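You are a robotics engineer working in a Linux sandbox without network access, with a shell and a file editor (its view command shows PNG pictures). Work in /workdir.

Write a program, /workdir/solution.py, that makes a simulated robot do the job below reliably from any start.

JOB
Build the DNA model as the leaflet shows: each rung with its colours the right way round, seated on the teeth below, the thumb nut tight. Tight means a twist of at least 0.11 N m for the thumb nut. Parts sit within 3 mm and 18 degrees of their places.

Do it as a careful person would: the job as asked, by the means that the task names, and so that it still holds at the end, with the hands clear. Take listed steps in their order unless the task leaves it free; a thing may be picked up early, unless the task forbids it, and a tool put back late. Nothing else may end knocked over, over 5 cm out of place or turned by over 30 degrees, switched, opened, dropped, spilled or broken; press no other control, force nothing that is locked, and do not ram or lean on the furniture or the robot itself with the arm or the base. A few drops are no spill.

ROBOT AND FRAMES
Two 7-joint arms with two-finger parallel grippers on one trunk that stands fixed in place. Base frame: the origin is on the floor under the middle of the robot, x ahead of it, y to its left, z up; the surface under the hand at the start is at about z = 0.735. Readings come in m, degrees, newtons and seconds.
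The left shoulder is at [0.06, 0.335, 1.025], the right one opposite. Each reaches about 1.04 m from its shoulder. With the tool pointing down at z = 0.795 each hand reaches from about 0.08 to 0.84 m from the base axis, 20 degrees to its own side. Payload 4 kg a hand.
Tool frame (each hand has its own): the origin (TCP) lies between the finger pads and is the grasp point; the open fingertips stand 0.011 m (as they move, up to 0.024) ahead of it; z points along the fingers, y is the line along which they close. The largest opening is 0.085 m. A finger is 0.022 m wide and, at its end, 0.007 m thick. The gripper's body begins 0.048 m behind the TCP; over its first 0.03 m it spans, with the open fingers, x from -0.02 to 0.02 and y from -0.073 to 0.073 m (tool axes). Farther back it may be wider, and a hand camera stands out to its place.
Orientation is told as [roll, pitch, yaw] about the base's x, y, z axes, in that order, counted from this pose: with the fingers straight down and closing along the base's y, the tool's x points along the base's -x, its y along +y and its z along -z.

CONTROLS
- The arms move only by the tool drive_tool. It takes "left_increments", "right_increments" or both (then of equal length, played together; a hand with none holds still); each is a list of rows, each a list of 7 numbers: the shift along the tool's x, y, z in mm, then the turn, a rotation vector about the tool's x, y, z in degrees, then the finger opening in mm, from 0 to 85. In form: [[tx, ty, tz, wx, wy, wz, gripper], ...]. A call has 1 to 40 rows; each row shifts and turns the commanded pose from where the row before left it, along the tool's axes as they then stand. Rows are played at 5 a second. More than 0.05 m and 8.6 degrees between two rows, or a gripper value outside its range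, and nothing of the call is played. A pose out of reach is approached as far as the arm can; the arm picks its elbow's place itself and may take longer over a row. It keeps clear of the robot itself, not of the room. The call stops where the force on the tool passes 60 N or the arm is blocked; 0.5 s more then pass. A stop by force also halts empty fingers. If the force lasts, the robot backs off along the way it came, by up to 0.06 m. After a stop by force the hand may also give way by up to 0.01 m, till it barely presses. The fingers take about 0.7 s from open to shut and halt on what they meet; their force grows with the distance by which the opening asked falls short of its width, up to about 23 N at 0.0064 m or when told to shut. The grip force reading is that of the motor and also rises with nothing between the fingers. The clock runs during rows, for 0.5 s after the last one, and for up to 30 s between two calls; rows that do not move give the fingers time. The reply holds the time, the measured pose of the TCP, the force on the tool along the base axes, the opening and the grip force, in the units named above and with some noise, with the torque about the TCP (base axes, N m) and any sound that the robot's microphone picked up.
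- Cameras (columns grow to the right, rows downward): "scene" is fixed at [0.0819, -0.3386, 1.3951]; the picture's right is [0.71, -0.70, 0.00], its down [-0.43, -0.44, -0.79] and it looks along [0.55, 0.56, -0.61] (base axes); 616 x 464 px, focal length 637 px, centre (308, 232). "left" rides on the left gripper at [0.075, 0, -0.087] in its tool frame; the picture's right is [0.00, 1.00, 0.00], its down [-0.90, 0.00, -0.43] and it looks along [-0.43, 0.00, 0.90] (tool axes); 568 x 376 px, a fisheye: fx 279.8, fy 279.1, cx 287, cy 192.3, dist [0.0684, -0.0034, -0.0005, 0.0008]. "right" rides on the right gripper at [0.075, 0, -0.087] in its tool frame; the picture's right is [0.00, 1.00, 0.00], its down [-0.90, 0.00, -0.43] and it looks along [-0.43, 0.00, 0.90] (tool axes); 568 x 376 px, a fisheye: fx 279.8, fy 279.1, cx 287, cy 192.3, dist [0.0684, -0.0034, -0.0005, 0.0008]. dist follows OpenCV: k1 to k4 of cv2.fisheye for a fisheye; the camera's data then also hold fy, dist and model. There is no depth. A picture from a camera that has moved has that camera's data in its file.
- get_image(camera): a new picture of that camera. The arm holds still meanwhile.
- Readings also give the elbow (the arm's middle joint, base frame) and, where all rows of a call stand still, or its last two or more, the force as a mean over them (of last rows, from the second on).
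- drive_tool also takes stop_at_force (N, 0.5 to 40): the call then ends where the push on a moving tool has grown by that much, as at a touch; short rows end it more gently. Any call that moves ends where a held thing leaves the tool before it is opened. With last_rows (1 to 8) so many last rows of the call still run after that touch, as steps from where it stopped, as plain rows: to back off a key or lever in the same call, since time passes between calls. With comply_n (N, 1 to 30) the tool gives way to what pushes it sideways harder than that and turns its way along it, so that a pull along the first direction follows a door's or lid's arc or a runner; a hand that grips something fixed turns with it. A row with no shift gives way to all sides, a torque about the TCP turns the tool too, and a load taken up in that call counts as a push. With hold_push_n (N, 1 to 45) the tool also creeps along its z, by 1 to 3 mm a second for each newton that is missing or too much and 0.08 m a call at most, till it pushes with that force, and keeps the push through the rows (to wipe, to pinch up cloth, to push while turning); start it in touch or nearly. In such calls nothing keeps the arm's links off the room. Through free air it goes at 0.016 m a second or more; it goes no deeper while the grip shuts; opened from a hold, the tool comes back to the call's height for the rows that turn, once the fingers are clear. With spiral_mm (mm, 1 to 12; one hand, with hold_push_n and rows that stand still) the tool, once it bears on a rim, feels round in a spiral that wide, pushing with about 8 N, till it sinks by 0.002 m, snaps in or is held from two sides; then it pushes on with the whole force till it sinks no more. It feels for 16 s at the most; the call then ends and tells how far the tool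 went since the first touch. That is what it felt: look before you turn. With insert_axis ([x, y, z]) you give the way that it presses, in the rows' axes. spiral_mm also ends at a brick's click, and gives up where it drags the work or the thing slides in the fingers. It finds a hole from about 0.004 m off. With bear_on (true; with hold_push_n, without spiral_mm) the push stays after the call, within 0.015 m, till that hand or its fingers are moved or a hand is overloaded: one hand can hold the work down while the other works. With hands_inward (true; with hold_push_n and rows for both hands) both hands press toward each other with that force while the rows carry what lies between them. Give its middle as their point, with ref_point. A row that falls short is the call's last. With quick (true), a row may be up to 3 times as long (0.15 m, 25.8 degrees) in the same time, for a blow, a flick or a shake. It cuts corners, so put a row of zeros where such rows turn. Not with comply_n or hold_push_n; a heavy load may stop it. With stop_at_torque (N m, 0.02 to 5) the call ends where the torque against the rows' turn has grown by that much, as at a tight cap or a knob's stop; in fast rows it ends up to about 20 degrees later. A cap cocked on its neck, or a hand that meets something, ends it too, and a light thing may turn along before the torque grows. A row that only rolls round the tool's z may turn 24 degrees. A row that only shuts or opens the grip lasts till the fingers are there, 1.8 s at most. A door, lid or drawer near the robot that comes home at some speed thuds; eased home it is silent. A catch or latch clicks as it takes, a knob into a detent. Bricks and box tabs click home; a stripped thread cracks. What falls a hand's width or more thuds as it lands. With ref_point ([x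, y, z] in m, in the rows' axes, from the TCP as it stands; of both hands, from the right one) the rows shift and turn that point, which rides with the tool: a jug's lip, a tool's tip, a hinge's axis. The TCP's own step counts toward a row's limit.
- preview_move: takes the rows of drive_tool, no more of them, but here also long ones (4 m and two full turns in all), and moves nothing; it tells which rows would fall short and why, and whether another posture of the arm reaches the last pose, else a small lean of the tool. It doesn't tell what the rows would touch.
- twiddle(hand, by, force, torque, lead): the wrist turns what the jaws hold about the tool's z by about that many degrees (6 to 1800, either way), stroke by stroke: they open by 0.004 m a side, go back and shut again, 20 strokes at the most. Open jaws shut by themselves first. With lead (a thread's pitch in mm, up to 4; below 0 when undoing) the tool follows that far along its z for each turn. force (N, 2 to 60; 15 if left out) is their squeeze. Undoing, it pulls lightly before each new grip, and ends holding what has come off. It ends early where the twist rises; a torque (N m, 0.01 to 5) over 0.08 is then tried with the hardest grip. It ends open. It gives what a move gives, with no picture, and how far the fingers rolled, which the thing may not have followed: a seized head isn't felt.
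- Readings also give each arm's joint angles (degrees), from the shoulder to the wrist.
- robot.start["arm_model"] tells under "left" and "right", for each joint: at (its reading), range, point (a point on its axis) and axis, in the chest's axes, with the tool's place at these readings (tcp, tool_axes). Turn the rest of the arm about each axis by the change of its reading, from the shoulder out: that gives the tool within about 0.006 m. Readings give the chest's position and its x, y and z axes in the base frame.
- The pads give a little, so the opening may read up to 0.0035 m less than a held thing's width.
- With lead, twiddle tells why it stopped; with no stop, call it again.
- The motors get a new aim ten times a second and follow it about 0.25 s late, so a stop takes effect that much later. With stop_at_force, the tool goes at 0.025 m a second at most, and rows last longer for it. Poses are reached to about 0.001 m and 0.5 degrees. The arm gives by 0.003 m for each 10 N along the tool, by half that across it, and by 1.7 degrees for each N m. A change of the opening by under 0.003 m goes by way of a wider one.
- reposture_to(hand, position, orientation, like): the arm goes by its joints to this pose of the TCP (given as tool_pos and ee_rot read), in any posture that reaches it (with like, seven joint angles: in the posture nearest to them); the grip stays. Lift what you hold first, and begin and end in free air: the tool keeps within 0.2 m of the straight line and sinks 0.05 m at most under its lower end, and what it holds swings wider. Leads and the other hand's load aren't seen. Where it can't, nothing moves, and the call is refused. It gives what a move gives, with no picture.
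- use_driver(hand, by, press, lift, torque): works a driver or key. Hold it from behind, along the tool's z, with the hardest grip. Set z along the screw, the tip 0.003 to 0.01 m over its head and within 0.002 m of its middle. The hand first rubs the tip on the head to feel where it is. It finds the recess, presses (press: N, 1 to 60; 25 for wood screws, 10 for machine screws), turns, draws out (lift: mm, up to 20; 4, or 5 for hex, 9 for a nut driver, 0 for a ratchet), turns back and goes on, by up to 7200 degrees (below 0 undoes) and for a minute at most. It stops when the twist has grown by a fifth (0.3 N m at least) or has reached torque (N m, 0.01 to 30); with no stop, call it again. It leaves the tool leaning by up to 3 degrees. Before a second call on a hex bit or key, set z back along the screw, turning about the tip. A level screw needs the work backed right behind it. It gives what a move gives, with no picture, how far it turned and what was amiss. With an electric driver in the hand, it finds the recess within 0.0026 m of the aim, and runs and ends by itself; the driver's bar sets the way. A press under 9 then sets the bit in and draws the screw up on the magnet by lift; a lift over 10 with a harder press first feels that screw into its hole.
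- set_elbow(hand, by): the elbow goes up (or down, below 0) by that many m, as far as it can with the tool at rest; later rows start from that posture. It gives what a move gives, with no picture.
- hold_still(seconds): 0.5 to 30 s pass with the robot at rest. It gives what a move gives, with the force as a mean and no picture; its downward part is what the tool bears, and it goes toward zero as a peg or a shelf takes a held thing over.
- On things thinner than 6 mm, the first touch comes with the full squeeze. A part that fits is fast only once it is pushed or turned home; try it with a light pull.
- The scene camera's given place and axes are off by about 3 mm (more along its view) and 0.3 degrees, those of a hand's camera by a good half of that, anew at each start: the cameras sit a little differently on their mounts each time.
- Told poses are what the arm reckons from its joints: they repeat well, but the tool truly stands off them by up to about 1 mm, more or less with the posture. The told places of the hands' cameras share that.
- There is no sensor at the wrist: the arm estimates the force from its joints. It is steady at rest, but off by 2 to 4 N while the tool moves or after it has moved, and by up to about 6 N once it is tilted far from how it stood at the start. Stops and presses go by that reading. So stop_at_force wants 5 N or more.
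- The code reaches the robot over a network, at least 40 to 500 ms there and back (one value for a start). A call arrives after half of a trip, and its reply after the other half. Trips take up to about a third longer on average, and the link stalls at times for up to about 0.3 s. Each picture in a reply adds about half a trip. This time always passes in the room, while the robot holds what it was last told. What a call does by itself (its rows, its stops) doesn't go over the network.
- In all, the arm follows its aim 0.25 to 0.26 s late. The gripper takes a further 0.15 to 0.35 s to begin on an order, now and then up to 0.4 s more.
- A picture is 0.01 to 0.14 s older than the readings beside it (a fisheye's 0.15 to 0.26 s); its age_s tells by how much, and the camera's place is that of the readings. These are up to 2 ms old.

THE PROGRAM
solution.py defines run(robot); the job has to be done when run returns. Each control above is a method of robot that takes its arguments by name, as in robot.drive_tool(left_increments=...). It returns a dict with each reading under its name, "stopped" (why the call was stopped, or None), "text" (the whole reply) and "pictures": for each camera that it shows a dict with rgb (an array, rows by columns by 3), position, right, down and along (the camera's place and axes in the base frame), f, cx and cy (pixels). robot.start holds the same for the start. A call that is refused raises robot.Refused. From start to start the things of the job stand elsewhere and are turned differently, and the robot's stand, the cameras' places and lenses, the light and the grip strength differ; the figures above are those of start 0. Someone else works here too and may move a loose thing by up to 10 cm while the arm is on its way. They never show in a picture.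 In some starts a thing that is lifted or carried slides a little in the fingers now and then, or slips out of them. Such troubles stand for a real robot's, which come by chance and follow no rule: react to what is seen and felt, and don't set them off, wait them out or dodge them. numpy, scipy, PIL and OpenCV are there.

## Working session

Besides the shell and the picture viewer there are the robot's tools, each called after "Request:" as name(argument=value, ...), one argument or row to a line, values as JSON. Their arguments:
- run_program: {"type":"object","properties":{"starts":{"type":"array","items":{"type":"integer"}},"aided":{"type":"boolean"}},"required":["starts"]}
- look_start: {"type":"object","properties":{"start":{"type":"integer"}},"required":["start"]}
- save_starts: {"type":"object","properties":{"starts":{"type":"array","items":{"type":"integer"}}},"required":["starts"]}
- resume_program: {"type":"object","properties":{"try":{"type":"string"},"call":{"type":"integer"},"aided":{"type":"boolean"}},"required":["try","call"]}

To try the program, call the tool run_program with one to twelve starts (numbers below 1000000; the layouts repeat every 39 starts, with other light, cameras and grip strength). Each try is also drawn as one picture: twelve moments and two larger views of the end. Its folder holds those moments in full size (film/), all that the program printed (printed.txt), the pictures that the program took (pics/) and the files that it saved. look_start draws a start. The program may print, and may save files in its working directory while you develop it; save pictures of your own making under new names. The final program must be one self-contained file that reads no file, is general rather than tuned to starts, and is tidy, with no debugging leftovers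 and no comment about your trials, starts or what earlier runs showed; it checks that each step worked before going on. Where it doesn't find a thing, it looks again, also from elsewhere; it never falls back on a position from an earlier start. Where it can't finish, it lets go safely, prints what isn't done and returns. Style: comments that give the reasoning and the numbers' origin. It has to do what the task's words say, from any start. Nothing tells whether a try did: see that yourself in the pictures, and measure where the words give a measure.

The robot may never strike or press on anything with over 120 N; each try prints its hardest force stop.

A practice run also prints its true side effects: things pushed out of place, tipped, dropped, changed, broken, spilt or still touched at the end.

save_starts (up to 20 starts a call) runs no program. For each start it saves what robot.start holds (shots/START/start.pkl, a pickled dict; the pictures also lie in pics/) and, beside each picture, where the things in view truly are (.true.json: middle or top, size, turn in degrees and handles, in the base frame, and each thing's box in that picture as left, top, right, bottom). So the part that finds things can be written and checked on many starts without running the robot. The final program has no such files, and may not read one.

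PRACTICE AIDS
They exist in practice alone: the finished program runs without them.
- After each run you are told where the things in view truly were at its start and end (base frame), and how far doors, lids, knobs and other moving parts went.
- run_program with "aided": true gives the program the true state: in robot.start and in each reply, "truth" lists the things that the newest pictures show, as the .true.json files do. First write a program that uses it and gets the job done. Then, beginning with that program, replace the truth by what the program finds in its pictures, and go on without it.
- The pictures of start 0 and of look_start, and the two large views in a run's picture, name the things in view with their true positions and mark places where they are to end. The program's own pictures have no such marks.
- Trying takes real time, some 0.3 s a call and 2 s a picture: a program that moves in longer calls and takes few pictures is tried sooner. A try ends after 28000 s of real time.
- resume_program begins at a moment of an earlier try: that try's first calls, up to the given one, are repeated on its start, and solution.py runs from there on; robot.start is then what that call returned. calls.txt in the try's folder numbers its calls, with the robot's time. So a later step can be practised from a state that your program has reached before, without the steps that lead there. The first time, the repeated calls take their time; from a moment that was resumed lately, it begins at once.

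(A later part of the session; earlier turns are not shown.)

```bash
cd /workdir && tail -40 runs/029_start328/log.txt | cut -c1-260; echo; for s in 335 322 331 345; do echo == $s; grep -n -E "^ *[0-9.]* *(nut|stroke)|nut |stroke" runs/029_start$s/log.txt | tail -14 | cut -c1-300; done
```

```text
2389.2 survey 253 [505.6, 207.2, 735.0, 0.0, 0.0, 74.0] n
2389.2 SETBACK no hand can get at the next part
2402.7 park right True [ -93.9   41.3 -114.   112.    37.1   88.2  100.2]
2402.7 === step 11 round 7 cpu 233
2417.5 park left True [ -98.8   48.2 -109.6  103.8   44.6   94.9  101.4]
2429.0 survey 259 [505.8, 207.1, 735.0, 0.0, 0.0, 74.3] 
2441.7 park right True [ -93.3   42.7 -115.4  112.2   38.    89.4   98.1]
2457.9 park left True [-103.4   40.2 -102.9  104.2   38.9   87.   110.9]
2469.5 survey 265 [506.0, 207.3, 735.0, 0.0, 0.0, 76.5] 
2469.5 SETBACK the next part is not to be seen
2505.9 park right True [ -96.6   39.  -113.   112.3   35.6   85.8  108.5]
2505.9 === step 11 round 8 cpu 273
2521.4 park left True [-100.9   43.9 -106.   103.9   41.9   91.   105.7]
2532.2 survey 271 [505.7, 207.2, 735.0, 0.0, 0.0, 74.1] n
2532.2 SETBACK no hand can get at the next part
2546.7 park right True [ -95.9   38.9 -112.6  111.5   35.3   86.7  104.8]
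2546.7 === step 11 round 9 cpu 282
2562.3 park left True [ -99.4   48.6 -109.9  104.2   44.6   94.5  101.1]
2573.0 survey 277 [506.0, 207.4, 735.0, 0.0, 0.0, 74.4] 
2585.9 park right True [ -95.3   40.3 -113.7  111.9   36.3   87.4  102.3]
2602.3 park left True [-102.7   39.9 -102.4  103.7   38.7   87.6  110.4]
2614.0 survey 283 [505.6, 207.1, 735.0, 0.0, 0.0, 76.0] 
2614.0 SETBACK the next part is not to be seen
2650.3 park right True [ -98.1   36.3 -111.2  111.7   33.5   84.3  112.3]
2650.3 === step 11 round 10 cpu 325
2665.2 park left True [-101.6   44.3 -106.6  104.3   42.1   90.5  105.8]
2675.9 survey 289 [505.8, 207.1, 735.0, 0.0, 0.0, 74.3] 
2689.3 park right True [ -97.8   37.1 -111.8  112.2   34.3   84.4  108.1]
2706.5 park left True [-104.8   35.4  -98.7  103.9   35.    83.5  115.2]
2718.2 survey 295 [505.7, 207.0, 735.0, 0.0, 0.0, 76.1] 
2718.2 SETBACK the next part is not to be seen
2754.3 park right True [-101.7   32.5 -109.6  112.2   30.7   80.9  116.7]
2754.3 === step 11 round 11 cpu 368
2769.3 park left True [-103.8   39.3 -102.3  104.1   37.9   86.5  111.2]
2780.2 survey 301 [505.8, 207.5, 735.0, 0.0, 0.0, 74.3] 
2793.7 park right True [-102.1   30.2 -107.6  111.5   29.1   80.   119.9]
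2811.0 park left True [-106.4   29.7  -93.5  104.    30.1   79.6  122.5]
2823.6 survey 307 [505.7, 206.9, 735.0, 0.0, 0.0, 75.4] 
2823.6 SETBACK the next part is not to be seen
2860.0 park right True [-108.3   24.2 -105.9  112.    23.9   76.   128.2]

== 335
488:3010.9 stroke 140 False [709.7, 225.6, 964.6, -179.9, -0.1, -100.5] 0.0293 [-1.8 -3.3 -0.1] -0.1 76.8 [-5.3, -2.9, 19.7]
490:3023.5 stroke 140 False [710.0, 226.9, 966.1, -179.9, -0.2, -99.9] 0.0295 [-3.3  1.6  5.2] -0.07 77.1 [-4.8, -2.8, 19.2]
492:3035.7 stroke 140 False [711.4, 229.4, 963.4, -179.7, 0.4, -100.0] 0.03 [-3.3  2.9 -0.8] -0.05 77.4 [-3.7, -1.5, 19.3]
494:3044.4 nut 307 [711.7, 228.0, 945.0, -0.0, -0.0, -0.0] 0.92 gap 2.5 [('helix', [0.711, 0.228, 0.842], 124.0), ('green', [0.711, 0.228, 0.926], 110.0), ('thumb', [0.711, 0.228, 0.944], 80.0)]
496:3057.9 stroke 140 False [710.7, 228.0, 963.6, 179.6, 0.2, -100.2] 0.0293 [-8.4 -1.2  0.8] -0.1 78.4 [-3.2, -1.1, 19.6]
498:3070.3 stroke 140 False [710.7, 226.4, 964.0, 179.6, 0.1, -100.0] 0.0293 [-5.3 -1.3 -0.1] 0.0 78.6 [-3.3, -1.3, 19.6]
500:3082.4 stroke 140 False [710.6, 226.0, 963.8, -180.0, 0.0, -100.1] 0.03 [-2.1 -2.9  0.2] -0.13 78.3 [-2.8, -0.7, 19.0]
503:3093.8 stroke 101 False [711.0, 228.2, 964.5, -179.9, -0.4, -61.2] 0.0293 [ 2.7 -2.6  0.2] -0.23 40.5 [-4.7, -0.6, 19.7]
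506:3102.2 stroke 1 True [710.6, 228.0, 963.0, -179.6, -0.2, 30.3] 0.03 [ 1.  -0.1  0.5] 0.27 -47.3 [-3.6, 0.6, 19.7]
508:3109.5 nut 309 [712.3, 228.3, 942.8, -0.0, -0.0, -0.0] 0.89 gap 0.2 [('helix', [0.711, 0.228, 0.842], 124.0), ('green', [0.711, 0.228, 0.926], 109.0), ('thumb', [0.711, 0.228, 0.943], -88.0)]
511:3120.2 stroke 1 True [712.3, 229.1, 963.5, 179.7, 0.3, 30.4] 0.0295 [-3.5 -3.3 -1.1] 0.31 -46.8 [-3.7, 0.5, 19.9]
513:3127.3 nut 311 [712.1, 228.2, 943.7, -0.0, -0.0, 0.0] 0.93 gap 0.9 [('helix', [0.711, 0.228, 0.842], 124.0), ('green', [0.711, 0.228, 0.926], 109.0), ('thumb', [0.711, 0.228, 0.943], -100.0)]
516:3138.9 stroke 5 True [711.0, 228.4, 964.4, 180.0, -0.1, 26.2] 0.0293 [ 0.9 -2.4 -0.3] 0.46 -42.6 [-4.5, -0.5, 19.6]
518:3146.1 nut 313 [712.1, 228.4, 943.3, -0.0, -0.0, 0.0] 0.91 gap 0.6 [('helix', [0.711, 0.228, 0.842], 124.0), ('green', [0.711, 0.228, 0.926], 109.0), ('thumb', [0.711, 0.228, 0.943], -106.0)]
== 322
266:1679.5 stroke 140 False [544.5, 195.6, 965.3, -179.8, -0.2, -100.3] 0.03 [-3.8 -1.5  2.9] -0.12 52.5 [-2.1, -4.7, 19.7]
268:1691.5 stroke 140 False [544.4, 194.8, 961.3, -180.0, 0.1, -99.9] 0.0297 [-0.9 -1.8 -2.9] -0.03 51.7 [-1.4, -3.6, 19.1]
270:1699.8 nut 180 [544.7, 196.0, 943.5, -0.0, 0.0, 0.0] 0.93 gap 1.7 [('helix', [0.545, 0.196, 0.842], 160.0), ('green', [0.545, 0.196, 0.926], 146.0), ('thumb', [0.545, 0.196, 0.944], -60.0)]
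272:1712.8 stroke 140 False [544.7, 196.2, 963.3, 179.8, 0.1, -100.2] 0.029 [1.6 1.6 0.3] -0.28 52.5 [-3.5, -5.4, 20.4]
274:1724.3 stroke 140 False [544.7, 196.5, 963.7, 179.9, -0.1, -100.1] 0.03 [0.8 1.8 4.2] -0.09 52.4 [-2.2, -5.8, 19.1]
276:1735.9 stroke 140 False [544.6, 196.4, 961.5, 179.8, 0.2, -99.7] 0.0297 [1.2 1.5 0.2] 0.06 52.0 [-2.2, -6.8, 20.2]
279:1747.8 stroke 137 False [544.6, 195.5, 961.9, 179.8, 0.0, -96.8] 0.029 [2.5 1.3 0.3] -0.33 49.8 [-3.0, -5.3, 21.2]
282:1758.2 stroke 42 False [544.2, 196.0, 962.0, -179.8, 0.2, -1.7] 0.0297 [-0.2  1.2  0.9] -0.16 -32.9 [-1.5, -3.9, 18.2]
285:1764.1 stroke 10 False [545.0, 196.7, 961.7, 180.0, 0.0, 29.9] 0.03 [2.9 1.2 0.3] -0.15 -60.4 [-1.9, -4.9, 21.8]
287:1771.8 nut 182 [544.9, 196.0, 941.6, -0.0, 0.0, -0.0] 0.93 gap -0.0 [('helix', [0.545, 0.196, 0.842], 160.0), ('green', [0.545, 0.196, 0.926], 145.0), ('thumb', [0.545, 0.196, 0.942], 59.0)]
290:1783.0 stroke 3 True [544.8, 196.1, 963.0, -179.9, 0.2, 27.5] 0.029 [0.5 0.4 0. ] 0.2 -57.5 [-1.8, -3.3, 20.1]
292:1790.5 nut 184 [545.1, 196.2, 942.0, -0.0, 0.0, -0.0] 0.92 gap 0.1 [('helix', [0.545, 0.196, 0.842], 160.0), ('green', [0.545, 0.196, 0.926], 145.0), ('thumb', [0.545, 0.196, 0.942], 44.0)]
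295:1802.8 stroke 6 True [545.2, 196.7, 962.3, 180.0, -0.6, 24.0] 0.029 [ 2.6 -0.8  0.4] 0.13 -54.9 [-2.0, -2.6, 20.2]
297:1810.2 nut 186 [544.8, 196.1, 941.4, 0.0, -0.0, -0.0] 0.96 gap -0.5 [('helix', [0.545, 0.196, 0.842], 160.0), ('green', [0.545, 0.196, 0.926], 145.0), ('thumb', [0.545, 0.196, 0.942], 40.0)]
== 331
349:2069.7 stroke 140 False [420.6, 201.3, 964.1, 179.8, -0.2, -130.2] 0.0295 [-2.1 -2.4 -0.6] 0.06 67.1 [-2.4, -4.5, 20.8]
351:2080.8 stroke 140 False [421.1, 200.9, 964.6, 179.7, -0.2, -130.2] 0.03 [-3.8 -0.9 -2. ] 0.13 67.6 [-1.2, -3.8, 20.4]
353:2092.3 stroke 140 False [421.2, 201.0, 963.9, 179.9, 0.0, -130.3] 0.0288 [-1.3 -1.6 -0.1] 0.13 67.7 [-1.2, -3.4, 20.2]
355:2105.1 stroke 140 False [420.5, 200.5, 962.8, 179.9, 0.1, -130.0] 0.0295 [-0.5 -1.6  0. ] 0.18 67.0 [-0.6, -2.7, 20.3]
357:2116.8 stroke 140 False [421.1, 202.1, 962.5, -180.0, -0.1, -130.1] 0.03 [ 0.6  0.4 -2.3] 0.15 67.6 [-0.7, -2.7, 20.3]
359:2128.7 stroke 140 False [421.2, 201.9, 962.6, 179.9, -0.2, -130.3] 0.0293 [ 0.3 -0.9 -2. ] 0.12 68.1 [-1.2, -3.2, 21.4]
361:2135.8 nut 227 [421.5, 200.7, 942.3, 0.0, -0.0, 0.0] 0.87 gap 0.7 [('helix', [0.421, 0.202, 0.842], -169.0), ('green', [0.422, 0.202, 0.926], 179.0), ('thumb', [0.421, 0.202, 0.943], -87.0)]
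364:2147.4 stroke 57 False [421.4, 201.2, 962.9, 179.8, 0.0, -47.0] 0.0295 [-0.4 -1.3 -0.1] 0.1 2.3 [-0.9, -2.4, 18.9]
367:2154.0 stroke 7 True [421.8, 201.7, 962.0, 179.7, -0.0, -6.9] 0.03 [ 0.9 -3.4 -0.7] 0.12 -30.6 [-0.9, -3.0, 19.9]
369:2160.8 nut 229 [421.5, 201.0, 941.9, -0.0, 0.0, -0.0] 0.86 gap 0.6 [('helix', [0.421, 0.202, 0.842], -169.0), ('green', [0.422, 0.202, 0.926], 178.0), ('thumb', [0.421, 0.202, 0.943], -161.0)]
372:2171.7 stroke 2 True [421.2, 201.2, 961.8, -179.8, -0.3, -1.8] 0.0293 [-0.7 -1.2 -1.2] 0.32 -35.0 [-0.9, -3.7, 20.9]
374:2178.6 nut 231 [421.3, 201.1, 941.4, 0.0, -0.0, 0.0] 0.9 gap 0.1 [('helix', [0.422, 0.202, 0.842], -169.0), ('green', [0.422, 0.202, 0.926], 178.0), ('thumb', [0.422, 0.202, 0.943], -170.0)]
377:2188.8 stroke 1 True [421.5, 201.3, 961.6, -179.9, -0.1, -0.7] 0.03 [ 0.7 -0.5 -0.8] 0.42 -35.0 [-1.1, -3.5, 19.8]
379:2195.5 nut 233 [421.3, 200.9, 942.0, 0.0, 0.0, -0.0] 0.92 gap 0.5 [('helix', [0.422, 0.202, 0.842], -169.0), ('green', [0.422, 0.202, 0.926], 178.0), ('thumb', [0.422, 0.202, 0.943], -179.0)]
== 345
269:1733.2 stroke 140 False [552.5, 36.1, 966.3, -179.9, 0.3, -129.9] 0.0292 [2.6 3.6 3.6] 0.08 71.0 [-2.0, -3.7, 20.2]
271:1745.9 stroke 140 False [551.6, 36.5, 966.1, 180.0, 0.1, -130.4] 0.0296 [-0.2  1.8  5.7] 0.05 71.3 [-1.6, -3.3, 20.1]
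273:1754.7 nut 184 [552.4, 36.1, 944.9, -0.0, -0.0, 0.0] 0.83 gap 1.2 [('helix', [0.552, 0.038, 0.842], -58.0), ('green', [0.553, 0.037, 0.926], -69.0), ('thumb', [0.552, 0.038, 0.944], -77.0)]
275:1768.8 stroke 140 False [551.2, 36.3, 965.3, -180.0, 0.3, -130.3] 0.0299 [3.8 1.8 5.9] 0.14 71.1 [-1.8, -3.7, 20.6]
277:1781.7 stroke 140 False [551.4, 35.1, 963.6, 179.9, 0.3, -130.0] 0.0292 [-1.9  0.2  0.3] 0.01 70.8 [-1.0, -2.5, 18.6]
279:1793.5 stroke 140 False [552.0, 35.7, 963.1, 179.8, 0.2, -130.3] 0.0296 [3.6 0.8 2.9] 0.01 71.6 [-2.3, -3.2, 19.7]
282:1804.0 stroke 72 False [551.8, 36.7, 963.5, 180.0, -0.1, -61.7] 0.0299 [4.2 1.1 2.2] -0.03 8.4 [-2.6, -2.1, 18.7]
285:1811.7 stroke 26 False [552.3, 36.7, 963.2, -179.8, 0.0, -16.3] 0.0296 [ 3.8 -0.3  4.1] -0.09 -32.8 [-2.5, -3.3, 19.6]
288:1818.6 stroke 15 False [552.6, 36.6, 963.0, -179.7, 0.0, -4.8] 0.0299 [3.1 1.7 4. ] -0.27 -42.7 [-3.0, -4.0, 19.9]
290:1827.0 nut 186 [552.8, 35.9, 943.5, 0.0, -0.1, 0.0] 0.86 gap -0.2 [('helix', [0.552, 0.038, 0.842], -58.0), ('green', [0.553, 0.037, 0.926], -70.0), ('thumb', [0.552, 0.038, 0.943], 118.0)]
293:1838.8 stroke 7 True [553.3, 36.5, 964.5, 180.0, 0.1, -6.5] 0.0299 [ 3.2 -0.1  2.7] 0.18 -40.8 [-4.0, -2.6, 20.8]
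295:1846.4 nut 188 [552.6, 35.9, 943.7, -0.0, -0.0, 0.0] 0.83 gap -0.1 [('helix', [0.552, 0.038, 0.842], -58.0), ('green', [0.553, 0.037, 0.926], -70.0), ('thumb', [0.552, 0.038, 0.943], 111.0)]
298:1858.4 stroke 4 True [553.0, 36.5, 962.2, 180.0, 0.2, -3.1] 0.0296 [6.3 0.6 2.8] 0.18 -43.3 [-1.7, -2.1, 19.8]
300:1866.7 nut 190 [553.6, 35.7, 943.7, -0.0, -0.0, 0.0] 0.87 gap -0.1 [('helix', [0.553, 0.037, 0.842], -59.0), ('green', [0.554, 0.037, 0.926], -71.0), ('thumb', [0.553, 0.037, 0.943], 109.0)]
```

```bash
cd /workdir && cat src/e_hand.py; diff <(sed -n '/def tighten/,/def takers/p' src_022/g_job.py) /dev/null | cut -c3- | head -90
```

```text
# ---------------------------------------------------------------- the arms

DOWN = np.diag([-1.0, 1.0, -1.0])
# With the TCP this high, the fingers and their load pass 40 mm over the rod.
SAFE_Z = 1.015
# With the TCP this high, a slanting rung still passes 20 mm over all that lies on the table.
LOW_Z = 0.855
# The first six joint angles of a waiting arm with its elbow up and a little outward.
AT_REST = [-98, 40, -108, 108, 37, 87]


class Setback(Exception):
    """A step did not go as meant; the caller makes the hands safe and looks again."""


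class OutOfReach(Setback):
    """A part lies where no grip fits."""


def pointing_down(p, camera_side=180.0, lean=0.0):
    """A tool pose with its camera on that bearing, and the wrist leaning that way too."""
    return Pose(p, turn(UP, camera_side) @ turn(Y, lean) @ turn(X, 180))


def between(start, end, shift, swing):
    """Poses from just after start up to end, at most that far apart."""
    spin = Rotation.from_matrix(start.R.T @ end.R).as_rotvec()
    count = max(np.linalg.norm(end.p - start.p) / shift, np.degrees(np.linalg.norm(spin)) / swing)
    shares = np.linspace(0, 1, int(count) + 2)[1:]
    return [Pose(start.p + s * (end.p - start.p), start.R @ Rotation.from_rotvec(s * spin).as_matrix()) for s in shares]


def along(path, shift, swing):
    return [pose for start, end in zip(path, path[1:]) for pose in between(start, end, shift, swing)]


def rows_for(path, opening):
    steps = [start.inverse() @ end for start, end in zip(path, path[1:])]
    return [[*map(float, 1000 * step.p), *map(float, Rotation.from_matrix(step.R).as_rotvec(degrees=True)),
             float(1000 * opening)] for step in steps]


class Hand:
    """One arm with its gripper and camera."""

    def __init__(self, robot, name):
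        self.robot, self.name, self.side = robot, name, 1 if name == "left" else -1
        self.reply = robot.start
        self.opening = 0.085
        self.drift, self.mount_error, self.wood = np.zeros(3), np.zeros(3), np.ones(3)
        model = robot.start["arm_model"][name]
        shoulder, elbow, wrist = np.array(model["point"])[[1, 3, 5]]
        self.shoulder = shoulder + robot.start["chest position"]
        self.links = np.linalg.norm([elbow - shoulder, wrist - elbow, model["tcp"] - wrist], axis=1)
        # Every trip goes by way of home, from where a straight move reaches all that the arm can.
        self.home = np.array([0.4, 0.12 + 0.25 * self.side, 1.03])
        self.grip_width = 0.0
        self.calibrated = self.parked = False
        self.way_out = []

    def call(self, control, **arguments):
        try:
            return getattr(self.robot, control)(**arguments)
        except self.robot.Refused as refusal:
            raise Setback(f"the robot refused {control}: {refusal}") from refusal

    def read(self, what):
        return np.array(self.reply[f"{self.name}_{what}"])

    @property
    def pose(self):
        """The tool's pose in the frame of the last picture, which the readings miss by up to 1 mm."""
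        R = Rotation.from_euler("xyz", self.read("ee_rot"), degrees=True).as_matrix() @ DOWN
        return Pose(self.read("tool_pos") - self.drift, R)

    @property
    def width(self):
        return float(self.read("gripper_width"))

    @property
    def holding(self):
        """The thinnest grip, on a bar, reads over 5 mm."""
        return self.opening == 0 and self.width > 0.003

    def check_grip(self):
        """A part that slides to a thinner place, or leaves the rod between the pads, changes the width by over 3 mm."""
        if not self.holding or abs(self.width - self.grip_width) > 0.003:
            raise Setback("the part slipped")

    def posture(self, tool, swivel=30):
        """For a tool pose: how far the arm is from its limits (0 at one of them), and joint 7's angle.

        The elbow is taken to stand up and that far outward; the arm likes to hold it at 30 degrees.
        """
        upper, fore, hand = self.links
        wrist = tool.p - hand * tool.R[:, 2]
        span = np.linalg.norm(wrist - self.shoulder)
        ahead = (wrist - self.shoulder) / span
        up = unit(UP - ahead * ahead[2])
        up = np.cos(np.radians(swivel)) * up - np.sin(np.radians(swivel)) * self.side * np.cross(ahead, up)
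        c = np.clip((upper ** 2 + span ** 2 - fore ** 2) / (2 * upper * span), -1, 0.9999)
        upper_arm = c * ahead + np.sqrt(1 - c * c) * up
        forearm = wrist - self.shoulder - upper * upper_arm
        hinge = np.cross(forearm, tool.R[:, 2])
        joint5 = angle_between(np.cross(upper_arm, forearm), hinge)
        joint6 = angle_between(forearm, tool.R[:, 2])
        joint7 = wrap(180 + self.side * np.degrees(np.arctan2(hinge @ tool.R[:, 0], hinge @ tool.R[:, 1])))
        # One unit of ease is 0.1 m of reach or 25 degrees of a joint. Joint 6 near 0 locks the wrist.
        # The last two terms keep the wrist off the other, parked hand and off the trunk.
        ease = min((upper + fore - 0.006 - span) / 0.1, (span - 0.27) / 0.1, (115 - joint6) / 25, (joint6 - 15) / 25,
                   (170 - joint5) / 25, (self.side * (wrist[1] - 0.05) + 0.3) / 0.1, (wrist[0] - 0.14) / 0.1)
        return ease, joint7

    def ease(self, tools):
        """The least ease over these poses. Where it is small, the arm helps itself by swinging its elbow."""
        ease = min(self.posture(tool)[0] for tool in tools)
        if -0.7 < ease < 0.3:
            for swivel in (0, 60):
                ease = max(ease, min(0.3, *(self.posture(tool, swivel)[0] - 0.1 for tool in tools)))
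        return ease

    def drawn_in(self, pose):
        """The pose, brought nearer to the shoulder if the arm could else not look from both sides of it."""
        inward = unit((self.shoulder - pose.p) * (1, 1, 0))
        options = []
        for back in (0, 0.02, 0.04, 0.06):
            near = pose.shifted(back * inward)
            options.append((self.ease([near @ Pose(0.04 * Y), near @ Pose(-0.04 * Y)]), near))
            if options[-1][0] > 0.1:
                break
        return max(options, key=lambda option: option[0])[1]

    def upright(self, place, joint7):
        """The pose that points down at that place with joint 7 at that angle."""
        straight = self.posture(pointing_down(place))[1]
        return pointing_down(place, 180 + self.side * (straight - joint7))

    def home_pose(self):
        return self.upright(self.home, np.clip(self.read("joint angles")[6], -150, 150))

    def can(self, path):
        """Whether the arm itself says that it can follow these poses."""
        rows = rows_for([self.pose] + along([self.pose] + path, 0.5, 100), self.opening)
        return "fall short" not in self.call("preview_move", **{self.name + "_increments": rows})["text"]

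    def drive(self, rows, **options):
        """Plays rows; tells whether all of them were played."""
        self.parked = False
        for first in range(0, len(rows), 40):
            self.reply = self.call("drive_tool", **{self.name + "_increments": rows[first:first + 40]}, **options)
            NOW[0] = self.reply["time"]  #dbg
            if self.reply["stopped"]:
                log("stopped", self.name, self.reply["stopped"], eul(self.pose), self.read("force"))  #dbg
                return False
        return True

    def move(self, *path, pace=0.04, rest=0, **options):
        """Goes through the poses at pace metres a row, and stands still for rest more rows."""
        poses = [self.pose] + along([self.pose, *path], pace, 8)
        return self.drive(rows_for(poses + poses[-1:] * rest, self.opening), **options)

    def go(self, *path, **options):
        """A move that has to arrive."""
        if not self.move(*path, **options):
            raise Setback(f"the {self.name} arm was stopped: {self.reply['stopped']}")
        if np.linalg.norm(self.pose.p - path[-1].p) > 0.008:
            log("short", eul(self.pose), eul(path[-1]), self.read("force"), self.read("joint angles"))  #dbg
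            raise Setback(f"the {self.name} arm fell short")

    def set_fingers(self, opening):
        self.opening = opening
        self.move(self.pose)

    def grasp(self):
        self.set_fingers(0)
        self.grip_width = self.width
        log("closed", self.width, self.read("grip_force"), self.read("force"))  #dbg
        if not self.holding:
            raise Setback("the fingers closed on nothing")

    def leave(self):
        """Goes back up to the safe height, by the way it came down if there is one."""
        path = [pose for pose in self.way_out if pose.p[2] > self.pose.p[2] - 0.003] or [self.pose.at_height(SAFE_Z)]
        # The first step is a call of its own, so that any push is off before the rest is reckoned.
        if self.pose.p[2] < SAFE_Z - 0.005 and not (self.move(path[0]) and self.move(*path)):
            raise Setback(f"the {self.name} arm was stopped on its way up: {self.reply['stopped']}")
        self.way_out = []

    def route(self, *path):
        """Poses at home that wind joint 7 so that the arm can go on through the path; None if there are none."""
        aim = self.posture(path[0])[1]
        for joint7 in (aim, aim - 360 * np.sign(aim)):
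            # Joint 7 ends at 175 degrees, and the arm's own choice of elbow shifts it by up to 20.
            angles = np.clip([self.read("joint angles")[6], joint7], -155, 155)
            via = [self.upright(self.home, angle) for angle in np.linspace(*angles, 4)]
            if abs(joint7) < 230 and self.can([*via, *path]):
                return via
        return None

    def travel(self, *path, then=(), rest=0):
        """Goes to a path by way of home, in a posture from which it can go on through the poses in then."""
        self.leave()
        via = self.route(*path, *then)
        if via is None:
            log("no route", [eul(p) for p in (*path, *then)], self.read("joint angles"))  #dbg
            raise Setback(f"the {self.name} arm cannot reach {np.round(path[-1].p, 2)}")
        self.way_out = list(path[::-1])
        self.go(*via, *path, rest=rest)

    def park(self):
        """Waits on its own side, at least 0.2 m from wherever the other wrist may go."""
        if self.parked:
            return
        joint7 = float(np.clip(self.read("joint angles")[6], -130, 130))
        rest = self.upright([0.3, 0.05 + 0.5 * self.side, 1.03], joint7)
        self.leave()
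        via = self.route(rest)
        if via:
            self.go(*via, rest)
        else:
            # Going by its joints, the tool may sink by 0.05 m on the way.
            self.move(self.pose.at_height(SAFE_Z + 0.07))
        log("park", self.name, bool(via), self.read("joint angles"))  #dbg
        # With its shoulder or its wrist the other way round, the arm would meet a joint's end over the table.
        if not via or np.abs(self.read("joint angles")[:6] - AT_REST).max() > 100:
            # Joint 6 can only change its sign by way of a pose in line with the forearm.
            for pose in [self.in_line()] * 2 * bool(self.read("joint angles")[5] < 0) + [rest]:
                with suppress(Setback):
                    self.reposture(pose, AT_REST + [joint7])
        if np.linalg.norm(self.pose.p - rest.p) > 0.05:
            raise Setback(f"the {self.name} arm cannot get out of the way")
        self.parked = True

    def in_line(self):
        """The tool's pose with the wrist held straight."""
        tool = self.pose
        wrist = tool.p - self.links[2] * tool.R[:, 2]
        ahead = unit(wrist - self.read("elbow"))
        swing = turn(unit(np.cross(tool.R[:, 2], ahead)), angle_between(tool.R[:, 2], ahead))
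        return Pose(wrist + self.links[2] * ahead, swing @ tool.R)

    def reposture(self, pose, like):
        self.reply = self.call("reposture_to", hand=self.name, position=pose.p.tolist(), like=like,
                               orientation=Rotation.from_matrix(pose.R @ DOWN).as_euler("xyz", degrees=True).tolist())
        log("repostured", self.read("joint angles"), eul(self.pose), self.reply["stopped"])  #dbg

    def picture(self):
        reply = self.robot.get_image(camera=self.name); TRUTH[0] = reply.get("truth"); return reply["pictures"][self.name]  #dbg
        return self.call("get_image", camera=self.name)["pictures"][self.name]

    def look(self):
        view = View(self.picture(), self.width, self.mount_error, self.wood)
        self.drift = self.read("tool_pos") - view.tool.p
        keep(view, self)  #dbg
        return view

    def look_from(self, pose):
        """A picture is up to 0.26 s old, so the arm first stands still for two rows."""
        self.go(pose, rest=2)
        return self.look()

    def look_twice(self, pose, apart=0.07):
        """A stereo pair, from either side of the pose."""
        return [self.look_from(pose @ Pose([0, side * apart / 2, 0])) for side in (1, -1)]

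    def calibrate(self):
        """Over the bare front of the table: the wood's colour, and the camera's place on the hand."""
        self.travel(pointing_down([0.32, 0.19 * self.side, SAFE_Z]), rest=2)
        picture = self.picture()
        self.wood = np.median(picture["rgb"][100:220, 150:420].reshape(-1, 3), axis=0)
        self.mount_error = mount_error(picture, 0.085, self.wood)
        self.calibrated = True
        log("cal", self.name, self.wood, self.mount_error * 1000)  #dbg
        self.park()
42d0
    def tighten(self):
        """Runs the nut down while the other hand holds the base, until it is seen down and felt tight."""
        self.survey()
        _, hand, grip = turner(self.hands, self.scene.stand)
        helper, path = self.other(hand), path_at_rod(hand, goal_for(self.scene.stand, NUT_STEP) @ grip)
        if not self.threaded:
            # Both its faces look alike, but the thread takes from one only: upside down, the
            # nut drops to the teeth. The right way up it stands 7 mm above them.
            self.approach(hand, path, 0.047)
            nut, gap = self.nut_on_rod(hand, grip)
            if gap < 0.003:
                return self.turn_nut_over(hand, grip, nut)
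            self.threaded = True
        hand.park()
        self.hold_base(helper)
        hand.opening = 0.047
        hand.travel(*path[:2])
        nut, gap = self.nut_on_rod(hand, grip)
        joint7 = hand.read("joint angles")[6]
        for _ in range(5):
            _, hover, above, tool = path_at_rod(hand, nut @ grip)
            hand.go(hover, above)
            self.come_down_to(hand, tool)
            # The stud is M8, with 1.25 mm a turn. The wrist misjudges a twist by up
            # to 0.1 N m, so 0.25 is asked for to be sure of the 0.11 that counts as tight.
            hand.reply = hand.call("twiddle", hand=hand.name, by=1800, lead=1.25, torque=0.25)
            NOW[0] = hand.reply["time"]; log("twiddle", hand.reply["stopped"], hand.reply["fingers rolled"], eul(hand.pose), hand.reply[helper.name + "_force"])  #dbg
            resisted = any(words in str(hand.reply["stopped"]) for words in ("torque asked for", "too hard"))
            end = hand.pose
            hand.set_fingers(0.047)
            hand.go(hand.pose.shifted(0.03 * UP), pace=0.01)
            hand.roll(hand.side * (joint7 - hand.read("joint angles")[6]))
            nut, gap = self.nut_on_rod(hand, grip)
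            # Fingers that have crept off their place may have felt the top rung, not the nut.
            if resisted and gap < 0.002 and np.linalg.norm(end.p - (nut @ grip).p) < 0.0045:
                self.tight = True
                return self.withdraw()
        raise Setback("the nut does not run down tight")

    # ------------------------------------------------------------ rounds

    def takers(self):
```

```bash
cd /workdir && grep -n "step 11" runs/029_start328/log.txt | head; n=$(grep -n "step 11" runs/029_start328/log.txt | head -1 | cut -d: -f1); sed -n "$n,$((n+60))p" runs/029_start328/log.txt | cut -c1-230; cat runs/029_start328/printed.txt | tail
```

```text
289:1839.3 === step 11 round 0 cpu 173
305:1952.1 === step 11 round 1 cpu 182
317:2044.5 === step 11 round 2 cpu 189
332:2163.7 === step 11 round 3 cpu 200
343:2244.6 === step 11 round 4 cpu 208
355:2322.2 === step 11 round 5 cpu 217
360:2363.6 === step 11 round 6 cpu 225
365:2402.7 === step 11 round 7 cpu 233
373:2505.9 === step 11 round 8 cpu 273
378:2546.7 === step 11 round 9 cpu 282
1839.3 === step 11 round 0 cpu 173
1867.8 park left True [-106.9   29.3  -93.3  104.    29.8   79.4  123. ]
1879.1 survey 202 [505.9, 207.0, 735.0, 0.0, 0.0, 74.8] n
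1879.1 way left direct 0.02 [695.7, -147.1, 742.2, 0.9, 1.4, 0.0] [-11.2, -0.0, 22.2, 180.0, 36.0, 180.0]
1890.4 park right True [ -83.6   54.7 -123.4  112.1   43.8  101.1   77.3]
1900.9 examine 204 nut [696.5, -145.7, 745.9, 17.1, 6.2, 61.9] 0 0.84 [0.8 1.4 3.7] TRUE thumb nut d=[-0.5, 0.3, -0.1] yaw -158.0 tilt 18
1900.9 way right FERRY 0.5 [696.5, -145.7, 745.9, 17.1, 6.2, 61.9] [-7.9, 7.9, 22.2, 180.0, 36.0, 135.0]
1910.8 park left True [-106.3   19.4  -81.2  104.3   19.6   73.4  104.6]
1922.5 examine 206 nut [696.2, -146.5, 744.9, 16.6, 6.1, 61.9] 0 0.83 [-0.3 -0.8 -1.1] TRUE thumb nut d=[-0.8, -0.5, -1.1] yaw -158.0 tilt 18
1922.5 grip False [-7.9, 7.9, 22.2, 180.0, 36.0, 135.0]
1929.4 closed 0.03 30.9 [ 1.  -0.5  0.6]
1932.2 set down [376.0, 50.0, 742.2, 0.0, 0.0, 180.0] [383.9, 42.1, 764.4, 180.0, 36.0, -45.0]
1932.2 carry low
1944.7 stopped right stopped in row 2 (right hand): the held thing left the tool; the commanded pose is now the measured one [395.8, 4.7, 855.4, -178.1, 25.2, -36.1] [ 1.2 -3.   1. ]
1944.7 SETBACK the right arm was stopped: stopped in row 2 (right hand): the held thing left the tool; the commanded pose is now the measured one
1952.1 park right True [-58.7  -3.6 -29.2 113.   -2.1  70.3 -55.2]
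1952.1 === step 11 round 1 cpu 182
1966.9 park left True [-105.8   32.5  -96.1  103.9   32.6   81.4  119.3]
1982.0 survey 212 [505.9, 207.2, 735.0, 0.0, 0.0, 74.9] n
1982.0 way left direct 0.8 [377.5, 12.8, 741.9, -0.6, 0.7, 0.0] [0.0, 0.0, 20.3, 180.0, 0.0, 0.0]
1993.2 park right True [ -83.8   54.3 -123.5  112.3   43.8  100.7   76.2]
2009.0 examine 214 nut [380.1, 14.5, 741.3, 0.4, 0.4, 0.0] 0 0.88 [ 2.6  1.7 -0.6] TRUE thumb nut d=[1.1, 0.5, -0.7] yaw 117.0 tilt 180
2009.0 grip True [0.0, 0.0, 20.3, 180.0, 0.0, 0.0]
2017.2 closed 0.03 30.6 [ 1.7  1.6 -1.1]
2019.8 carry high
2035.1 in hand 216 [-0.4, 0.1, -0.7, -1.0, -0.7, 0.0] 0.97 TRUE thumb nut d=[1.2, -0.7, 0.7] yaw 87.0 tilt 180
2035.1 rod 216 [507.8, 207.3, 734.6, -0.1, -0.1, 75.3] 0.72 [507.1 207.1 948.2] 0.51
2041.5 poke [0. 0. 0.] [-0.1  0.  -7.1] [ 0.5 -0.1 -0.1]
2044.5 === step 11 round 2 cpu 189
2064.4 park left True [-105.    34.9  -98.2  103.8   34.7   83.3  116.5]
2075.7 survey 222 [505.7, 207.1, 735.0, 0.0, 0.0, 74.5] 
2086.4 park right True [ -83.6   55.1 -123.5  112.3   43.9  101.    77.1]
2098.4 rod 224 [507.8, 207.2, 734.6, 0.0, -0.1, 75.5] 0.75 [508.1 206.8 948.1] 0.62
2098.4 nut 224 [507.6, 206.6, 942.3, 0.0, 0.0, 0.0] 0.85 gap -0.4 [('helix', [0.507, 0.207, 0.842], 73.0), ('green', [0.506, 0.207, 0.926], 61.0), ('thumb', [0.507, 0.207, 0.942], 85.0)]
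2106.0 closed 0.03 31.0 [-0.7  0.7  0.6]
2108.8 carry high
2112.6 meet [-0.0, 5.5, 22.5, 180.0, 18.0, 90.0] [('left', [386.0, 57.1, 1050.0, 90.0, 0.0, 0.0]), ('right', [386.0, 14.2, 1055.5, -180.0, -72.0, 90.0])]
2134.8 met [array([-50.9,  70. , -73.5, 128.1, -60.3,  30.1,  57.5]), array([-40.5,  65.6, -93. , 123.1,  20.3,  11.4,  49.6])] [3.2, 0.5, -4.2] [1.4, -2.8, -0.6]
2136.8 closed 0.03 30.8 [-1.3 -3.1  0. ]
2148.9 park left True [-102.2   12.4  -69.5  104.4   11.9   71.3   72.3]
2148.9 set down [376.0, 50.0, 742.2, 0.0, 0.0, 0.0] [376.0, 55.5, 764.7, 180.0, 18.0, 90.0]
2148.9 carry low
2160.3 down [-0.5, 0.6, -0.7, 0.0, 0.3, -0.2] [1.6 0.2 1.7]
2163.7 === step 11 round 3 cpu 200
2172.6 park right True [-42.3  -3.8 -14.9 113.1  -0.8  70.5  37.3]
2188.2 park left True [-104.7   36.7 -100.1  103.9   36.2   84.5  114.5]
2201.7 survey 231 [506.1, 207.0, 735.0, 0.0, 0.0, 75.0] n
2201.7 way left direct 0.8 [375.0, 46.5, 743.5, 0.4, 0.2, 0.0] [0.0, 0.0, 20.3, 180.0, 0.0, 0.0]
2213.8 park right True [ -97.4   37.6 -112.3  112.2   34.5   85.   107.1]
2228.2 examine 233 nut [378.1, 50.0, 741.3, 0.1, -0.9, -0.1] 0 0.93 [ 3.1  3.5 -2.2] TRUE thumb nut d=[1.1, -0.0, -0.7] yaw -105.0 tilt 0
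2228.2 grip True [0.0, 0.0, 20.3, 180.0, 0.0, 0.0]
2236.5 closed 0.0 25.4 [ 0.   1.9 -0.8]
2236.5 SETBACK the fingers closed on nothing
2244.6 park left True [-70.3   5.2 -29.9 104.7   3.   70.9 -61.5]
2244.6 === step 11 round 4 cpu 208
2264.8 park left True [-103.5   40.3 -103.2  104.1   38.9   87.1  110.7]
2275.6 survey 239 [505.9, 207.2, 735.0, 0.0, 0.0, 74.4] n
2275.6 way left direct 0.8 [304.7, 93.3, 742.5, -0.6, 0.1, 0.0] [9.7, -5.6, 22.2, 180.0, 36.0, -30.0]
2288.6 park right True [ -96.2   38.3 -112.   111.5   34.9   86.1  105.8]
2300.7 examine 241 nut [307.0, 95.1, 741.4, -0.9, -1.6, 0.0] 0 0.86 [ 2.3  1.8 -1.1] TRUE thumb nut d=[1.0, 0.1, -0.6] yaw -103.0 tilt 0
2300.7 grip True [9.7, -5.6, 22.2, 180.0, 36.0, -30.0]
Not done: 11 of 11 rungs are on and the nut is not tight, because the next part is not to be seen.
```

```bash
cd /workdir && grep -c "carry high" runs/029_*/log.txt; grep -c "carry low" runs/029_*/log.txt; grep -B3 "SETBACK the part slipped\|SETBACK the left arm was stopped\|SETBACK the right arm was stopped" runs/029_*/log.txt | cut -c1-200 | head -80
```

```text
runs/029_start318/log.txt:1
runs/029_start320/log.txt:2
runs/029_start322/log.txt:2
runs/029_start325/log.txt:3
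runs/029_start327/log.txt:4
runs/029_start328/log.txt:12
runs/029_start331/log.txt:9
runs/029_start333/log.txt:10
runs/029_start335/log.txt:1
runs/029_start337/log.txt:4
runs/029_start345/log.txt:2
runs/029_start350/log.txt:1
runs/029_start318/log.txt:16
runs/029_start320/log.txt:17
runs/029_start322/log.txt:13
runs/029_start325/log.txt:19
runs/029_start327/log.txt:12
runs/029_start328/log.txt:11
runs/029_start331/log.txt:10
runs/029_start333/log.txt:9
runs/029_start335/log.txt:32
runs/029_start337/log.txt:8
runs/029_start345/log.txt:13
runs/029_start350/log.txt:14
runs/029_start320/log.txt-1294.5 closed 0.0216 22.6 [-1.6 -1.1  0.3]
runs/029_start320/log.txt-1297.3 carry low
runs/029_start320/log.txt-1300.3 stopped right stopped in row 10 (right hand): the held thing left the tool; the commanded pose is now the measured one [432.5, -113.2, 855.1, -179.8, -0.2, -27.8] [-0.
runs/029_start320/log.txt:1300.3 SETBACK the right arm was stopped: stopped in row 10 (right hand): the held thing left the tool; the commanded pose is now the measured one
--
runs/029_start325/log.txt-1230.1 closed 0.0216 39.4 [ 0.1 -2.2  1.6]
runs/029_start325/log.txt-1232.9 carry low
runs/029_start325/log.txt-1242.8 stopped right stopped in row 40 (right hand): the held thing left the tool; the commanded pose is now the measured one [434.0, -172.6, 960.6, 179.9, -0.1, 120.6] [-1.8
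runs/029_start325/log.txt:1242.8 SETBACK the right arm was stopped: stopped in row 40 (right hand): the held thing left the tool; the commanded pose is now the measured one
--
runs/029_start325/log.txt-1600.2 set down [424.0, 450.0, 744.5, 0.0, 0.0, 0.0] [452.5, 450.0, 764.7, 180.0, 18.0, 0.0]
runs/029_start325/log.txt-1600.2 carry high
runs/029_start325/log.txt-1608.7 stopped left stopped in row 19 (left hand): the held thing left the tool; the commanded pose is now the measured one [433.8, 327.9, 1029.3, 179.6, 0.3, -145.5] [-1.2 -
runs/029_start325/log.txt:1608.7 SETBACK the left arm was stopped: stopped in row 19 (left hand): the held thing left the tool; the commanded pose is now the measured one
--
runs/029_start325/log.txt-1805.7 closed 0.0216 39.1 [-0.4 -0.7  0.4]
runs/029_start325/log.txt-1808.6 carry low
runs/029_start325/log.txt-1811.3 stopped right stopped in row 7 (right hand): the held thing left the tool; the commanded pose is now the measured one [440.5, -180.0, 855.0, -178.4, 10.2, 8.9] [-0.3  
runs/029_start325/log.txt:1811.3 SETBACK the right arm was stopped: stopped in row 7 (right hand): the held thing left the tool; the commanded pose is now the measured one
--
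runs/029_start328/log.txt-1045.0 set down [376.0, 50.0, 744.5, 0.0, 0.0, 0.0] [376.0, 50.0, 762.5, 180.0, 0.0, 0.0]
runs/029_start328/log.txt-1045.0 carry low
runs/029_start328/log.txt-1050.7 stopped right stopped in row 21 (right hand): the held thing left the tool; the commanded pose is now the measured one [376.1, 49.8, 826.3, 179.7, 0.5, 0.3] [ 0.8 -1. 
runs/029_start328/log.txt:1050.7 SETBACK the right arm was stopped: stopped in row 21 (right hand): the held thing left the tool; the commanded pose is now the measured one
--
runs/029_start328/log.txt-1126.5 set down [376.0, 100.0, 744.5, 0.0, 0.0, -120.0] [376.0, 100.0, 762.5, 180.0, 0.0, -120.0]
runs/029_start328/log.txt-1126.5 carry high
runs/029_start328/log.txt-1139.7 stopped left stopped in row 40 (left hand): the held thing left the tool; the commanded pose is now the measured one [374.2, 98.5, 901.4, 179.7, 0.0, -120.0] [-0.4  0.
runs/029_start328/log.txt:1139.7 SETBACK the left arm was stopped: stopped in row 40 (left hand): the held thing left the tool; the commanded pose is now the measured one
--
runs/029_start328/log.txt-1203.4 closed 0.0216 31.2 [-0.6  0.  -0.1]
runs/029_start328/log.txt-1206.3 carry low
runs/029_start328/log.txt-1216.0 stopped left stopped in row 40 (left hand): the held thing left the tool; the commanded pose is now the measured one [386.4, 456.8, 1021.5, -179.8, 0.4, -138.8] [ 0.1 
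runs/029_start328/log.txt:1216.0 SETBACK the left arm was stopped: stopped in row 40 (left hand): the held thing left the tool; the commanded pose is now the measured one
--
runs/029_start328/log.txt-1266.0 grip False [-4.6, 0.0, 20.0, 180.0, -15.0, 0.0]
runs/029_start328/log.txt-1273.8 closed 0.022 30.4 [0.1 1.7 0.6]
runs/029_start328/log.txt-1276.8 stopped left stopped in row 1 (left hand): the held thing left the tool; the commanded pose is now the measured one [367.1, 445.6, 814.3, 179.8, -14.9, -99.4] [-0.7  2
runs/029_start328/log.txt:1276.8 SETBACK the left arm was stopped: stopped in row 1 (left hand): the held thing left the tool; the commanded pose is now the measured one
--
runs/029_start328/log.txt-1932.2 set down [376.0, 50.0, 742.2, 0.0, 0.0, 180.0] [383.9, 42.1, 764.4, 180.0, 36.0, -45.0]
runs/029_start328/log.txt-1932.2 carry low
runs/029_start328/log.txt-1944.7 stopped right stopped in row 2 (right hand): the held thing left the tool; the commanded pose is now the measured one [395.8, 4.7, 855.4, -178.1, 25.2, -36.1] [ 1.2 -3
runs/029_start328/log.txt:1944.7 SETBACK the right arm was stopped: stopped in row 2 (right hand): the held thing left the tool; the commanded pose is now the measured one
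--
runs/029_start328/log.txt-2308.9 closed 0.0292 30.6 [-1.3 -1.   1.3]
runs/029_start328/log.txt-2311.9 carry high
runs/029_start328/log.txt-2319.3 stopped left stopped in row 14 (left hand): the held thing left the tool; the commanded pose is now the measured one [386.9, 456.4, 1029.4, 180.0, 0.0, 7.1] [ 0.8  1.2
runs/029_start328/log.txt:2319.3 SETBACK the left arm was stopped: stopped in row 14 (left hand): the held thing left the tool; the commanded pose is now the measured one
--
runs/029_start331/log.txt-  67.0 grip True [-11.1, 1.6, 18.9, 180.0, 36.0, 172.0]
runs/029_start331/log.txt-  72.8 closed 0.0216 32.9 [ 0.4 -1.8 -0.7]
runs/029_start331/log.txt-  75.1 stopped left stopped in row 1 (left hand): the held thing left the tool; the commanded pose is now the measured one [575.6, 32.1, 804.0, 179.6, 35.7, 81.5] [ 2.3 -2.2 
runs/029_start331/log.txt:  75.1 SETBACK the left arm was stopped: stopped in row 1 (left hand): the held thing left the tool; the commanded pose is now the measured one
--
runs/029_start331/log.txt- 775.7 closed 0.0216 33.2 [ 2.3 -2.  -2.2]
runs/029_start331/log.txt- 778.2 carry high
runs/029_start331/log.txt- 786.1 stopped left stopped in row 23 (left hand): the held thing left the tool; the commanded pose is now the measured one [407.6, 258.1, 1018.2, -175.3, 26.4, -90.5] [-1.2 
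runs/029_start331/log.txt: 786.1 SETBACK the left arm was stopped: stopped in row 23 (left hand): the held thing left the tool; the commanded pose is now the measured one
--
runs/029_start331/log.txt-1093.3 closed 0.0216 32.8 [ 0.5 -1.8 -1.1]
runs/029_start331/log.txt-1096.1 carry high
runs/029_start331/log.txt-1100.7 stopped left stopped in row 7 (left hand): the held thing left the tool; the commanded pose is now the measured one [391.9, 43.9, 1019.1, -176.1, 23.4, 70.0] [ 0.3 -2.
runs/029_start331/log.txt:1100.7 SETBACK the left arm was stopped: stopped in row 7 (left hand): the held thing left the tool; the commanded pose is now the measured one
--
runs/029_start331/log.txt-1282.0 set down [374.0, -50.0, 744.5, 0.0, 0.0, -150.0] [349.4, -64.2, 764.7, -180.0, 18.0, -150.0]
runs/029_start331/log.txt-1282.0 carry high
runs/029_start331/log.txt-1292.6 stopped left stopped in row 2 (left hand): the held thing left the tool; the commanded pose is now the measured one [351.0, -64.5, 785.7, 179.9, 18.2, -149.9] [ 0.6 -2
runs/029_start331/log.txt:1292.6 SETBACK the left arm was stopped: stopped in row 2 (left hand): the held thing left the tool; the commanded pose is now the measured one
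--
runs/029_start333/log.txt- 336.0 closed 0.0216 35.9 [-0.8 -0.9  0.2]
runs/029_start333/log.txt- 338.4 carry low
runs/029_start333/log.txt- 343.6 stopped right stopped in row 23 (right hand): the held thing left the tool; the commanded pose is now the measured one [384.9, 10.7, 854.7, 180.0, -0.1, 136.6] [ 0.2 -
runs/029_start333/log.txt: 343.6 SETBACK the right arm was stopped: stopped in row 23 (right hand): the held thing left the tool; the commanded pose is now the measured one
--
runs/029_start333/log.txt- 934.5 closed 0.0216 35.9 [ 1.3 -0.9 -0.4]
runs/029_start333/log.txt- 937.6 carry low
runs/029_start333/log.txt- 942.4 stopped right stopped in row 20 (right hand): the held thing left the tool; the commanded pose is now the measured one [385.2, 10.5, 854.9, 179.9, -0.0, 121.0] [ 1.1 -
runs/029_start333/log.txt: 942.4 SETBACK the right arm was stopped: stopped in row 20 (right hand): the held thing left the tool; the commanded pose is now the measured one
--
```

```bash
cd /workdir && sed -n 349,366p runs/029_start328/log.txt | cut -c1-230; grep -n -i "floor\|drop" runs/029_start328/printed.txt | head
```

```text
2300.7 grip True [9.7, -5.6, 22.2, 180.0, 36.0, -30.0]
2308.9 closed 0.0292 30.6 [-1.3 -1.   1.3]
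2311.9 carry high
2319.3 stopped left stopped in row 14 (left hand): the held thing left the tool; the commanded pose is now the measured one [386.9, 456.4, 1029.4, 180.0, 0.0, 7.1] [ 0.8  1.2 -0.6]
2319.3 SETBACK the left arm was stopped: stopped in row 14 (left hand): the held thing left the tool; the commanded pose is now the measured one
2322.2 park left True [-92.2   8.1 -54.9 104.5   6.8  70.6  21.4]
2322.2 === step 11 round 5 cpu 217
2339.3 park left True [-101.8   43.7 -105.8  104.4   41.7   89.7  106.9]
2350.0 survey 247 [505.7, 207.2, 735.0, 0.0, 0.0, 74.3] n
2350.0 SETBACK no hand can get at the next part
2363.6 park right True [ -95.7   40.1 -113.4  112.1   36.1   86.8  103.6]
2363.6 === step 11 round 6 cpu 225
2378.4 park left True [ -99.7   47.5 -109.3  104.2   44.1   93.9  102.2]
2389.2 survey 253 [505.6, 207.2, 735.0, 0.0, 0.0, 74.0] n
2389.2 SETBACK no hand can get at the next part
2402.7 park right True [ -93.9   41.3 -114.   112.    37.1   88.2  100.2]
2402.7 === step 11 round 7 cpu 233
2417.5 park left True [ -98.8   48.2 -109.6  103.8   44.6   94.9  101.4]
```

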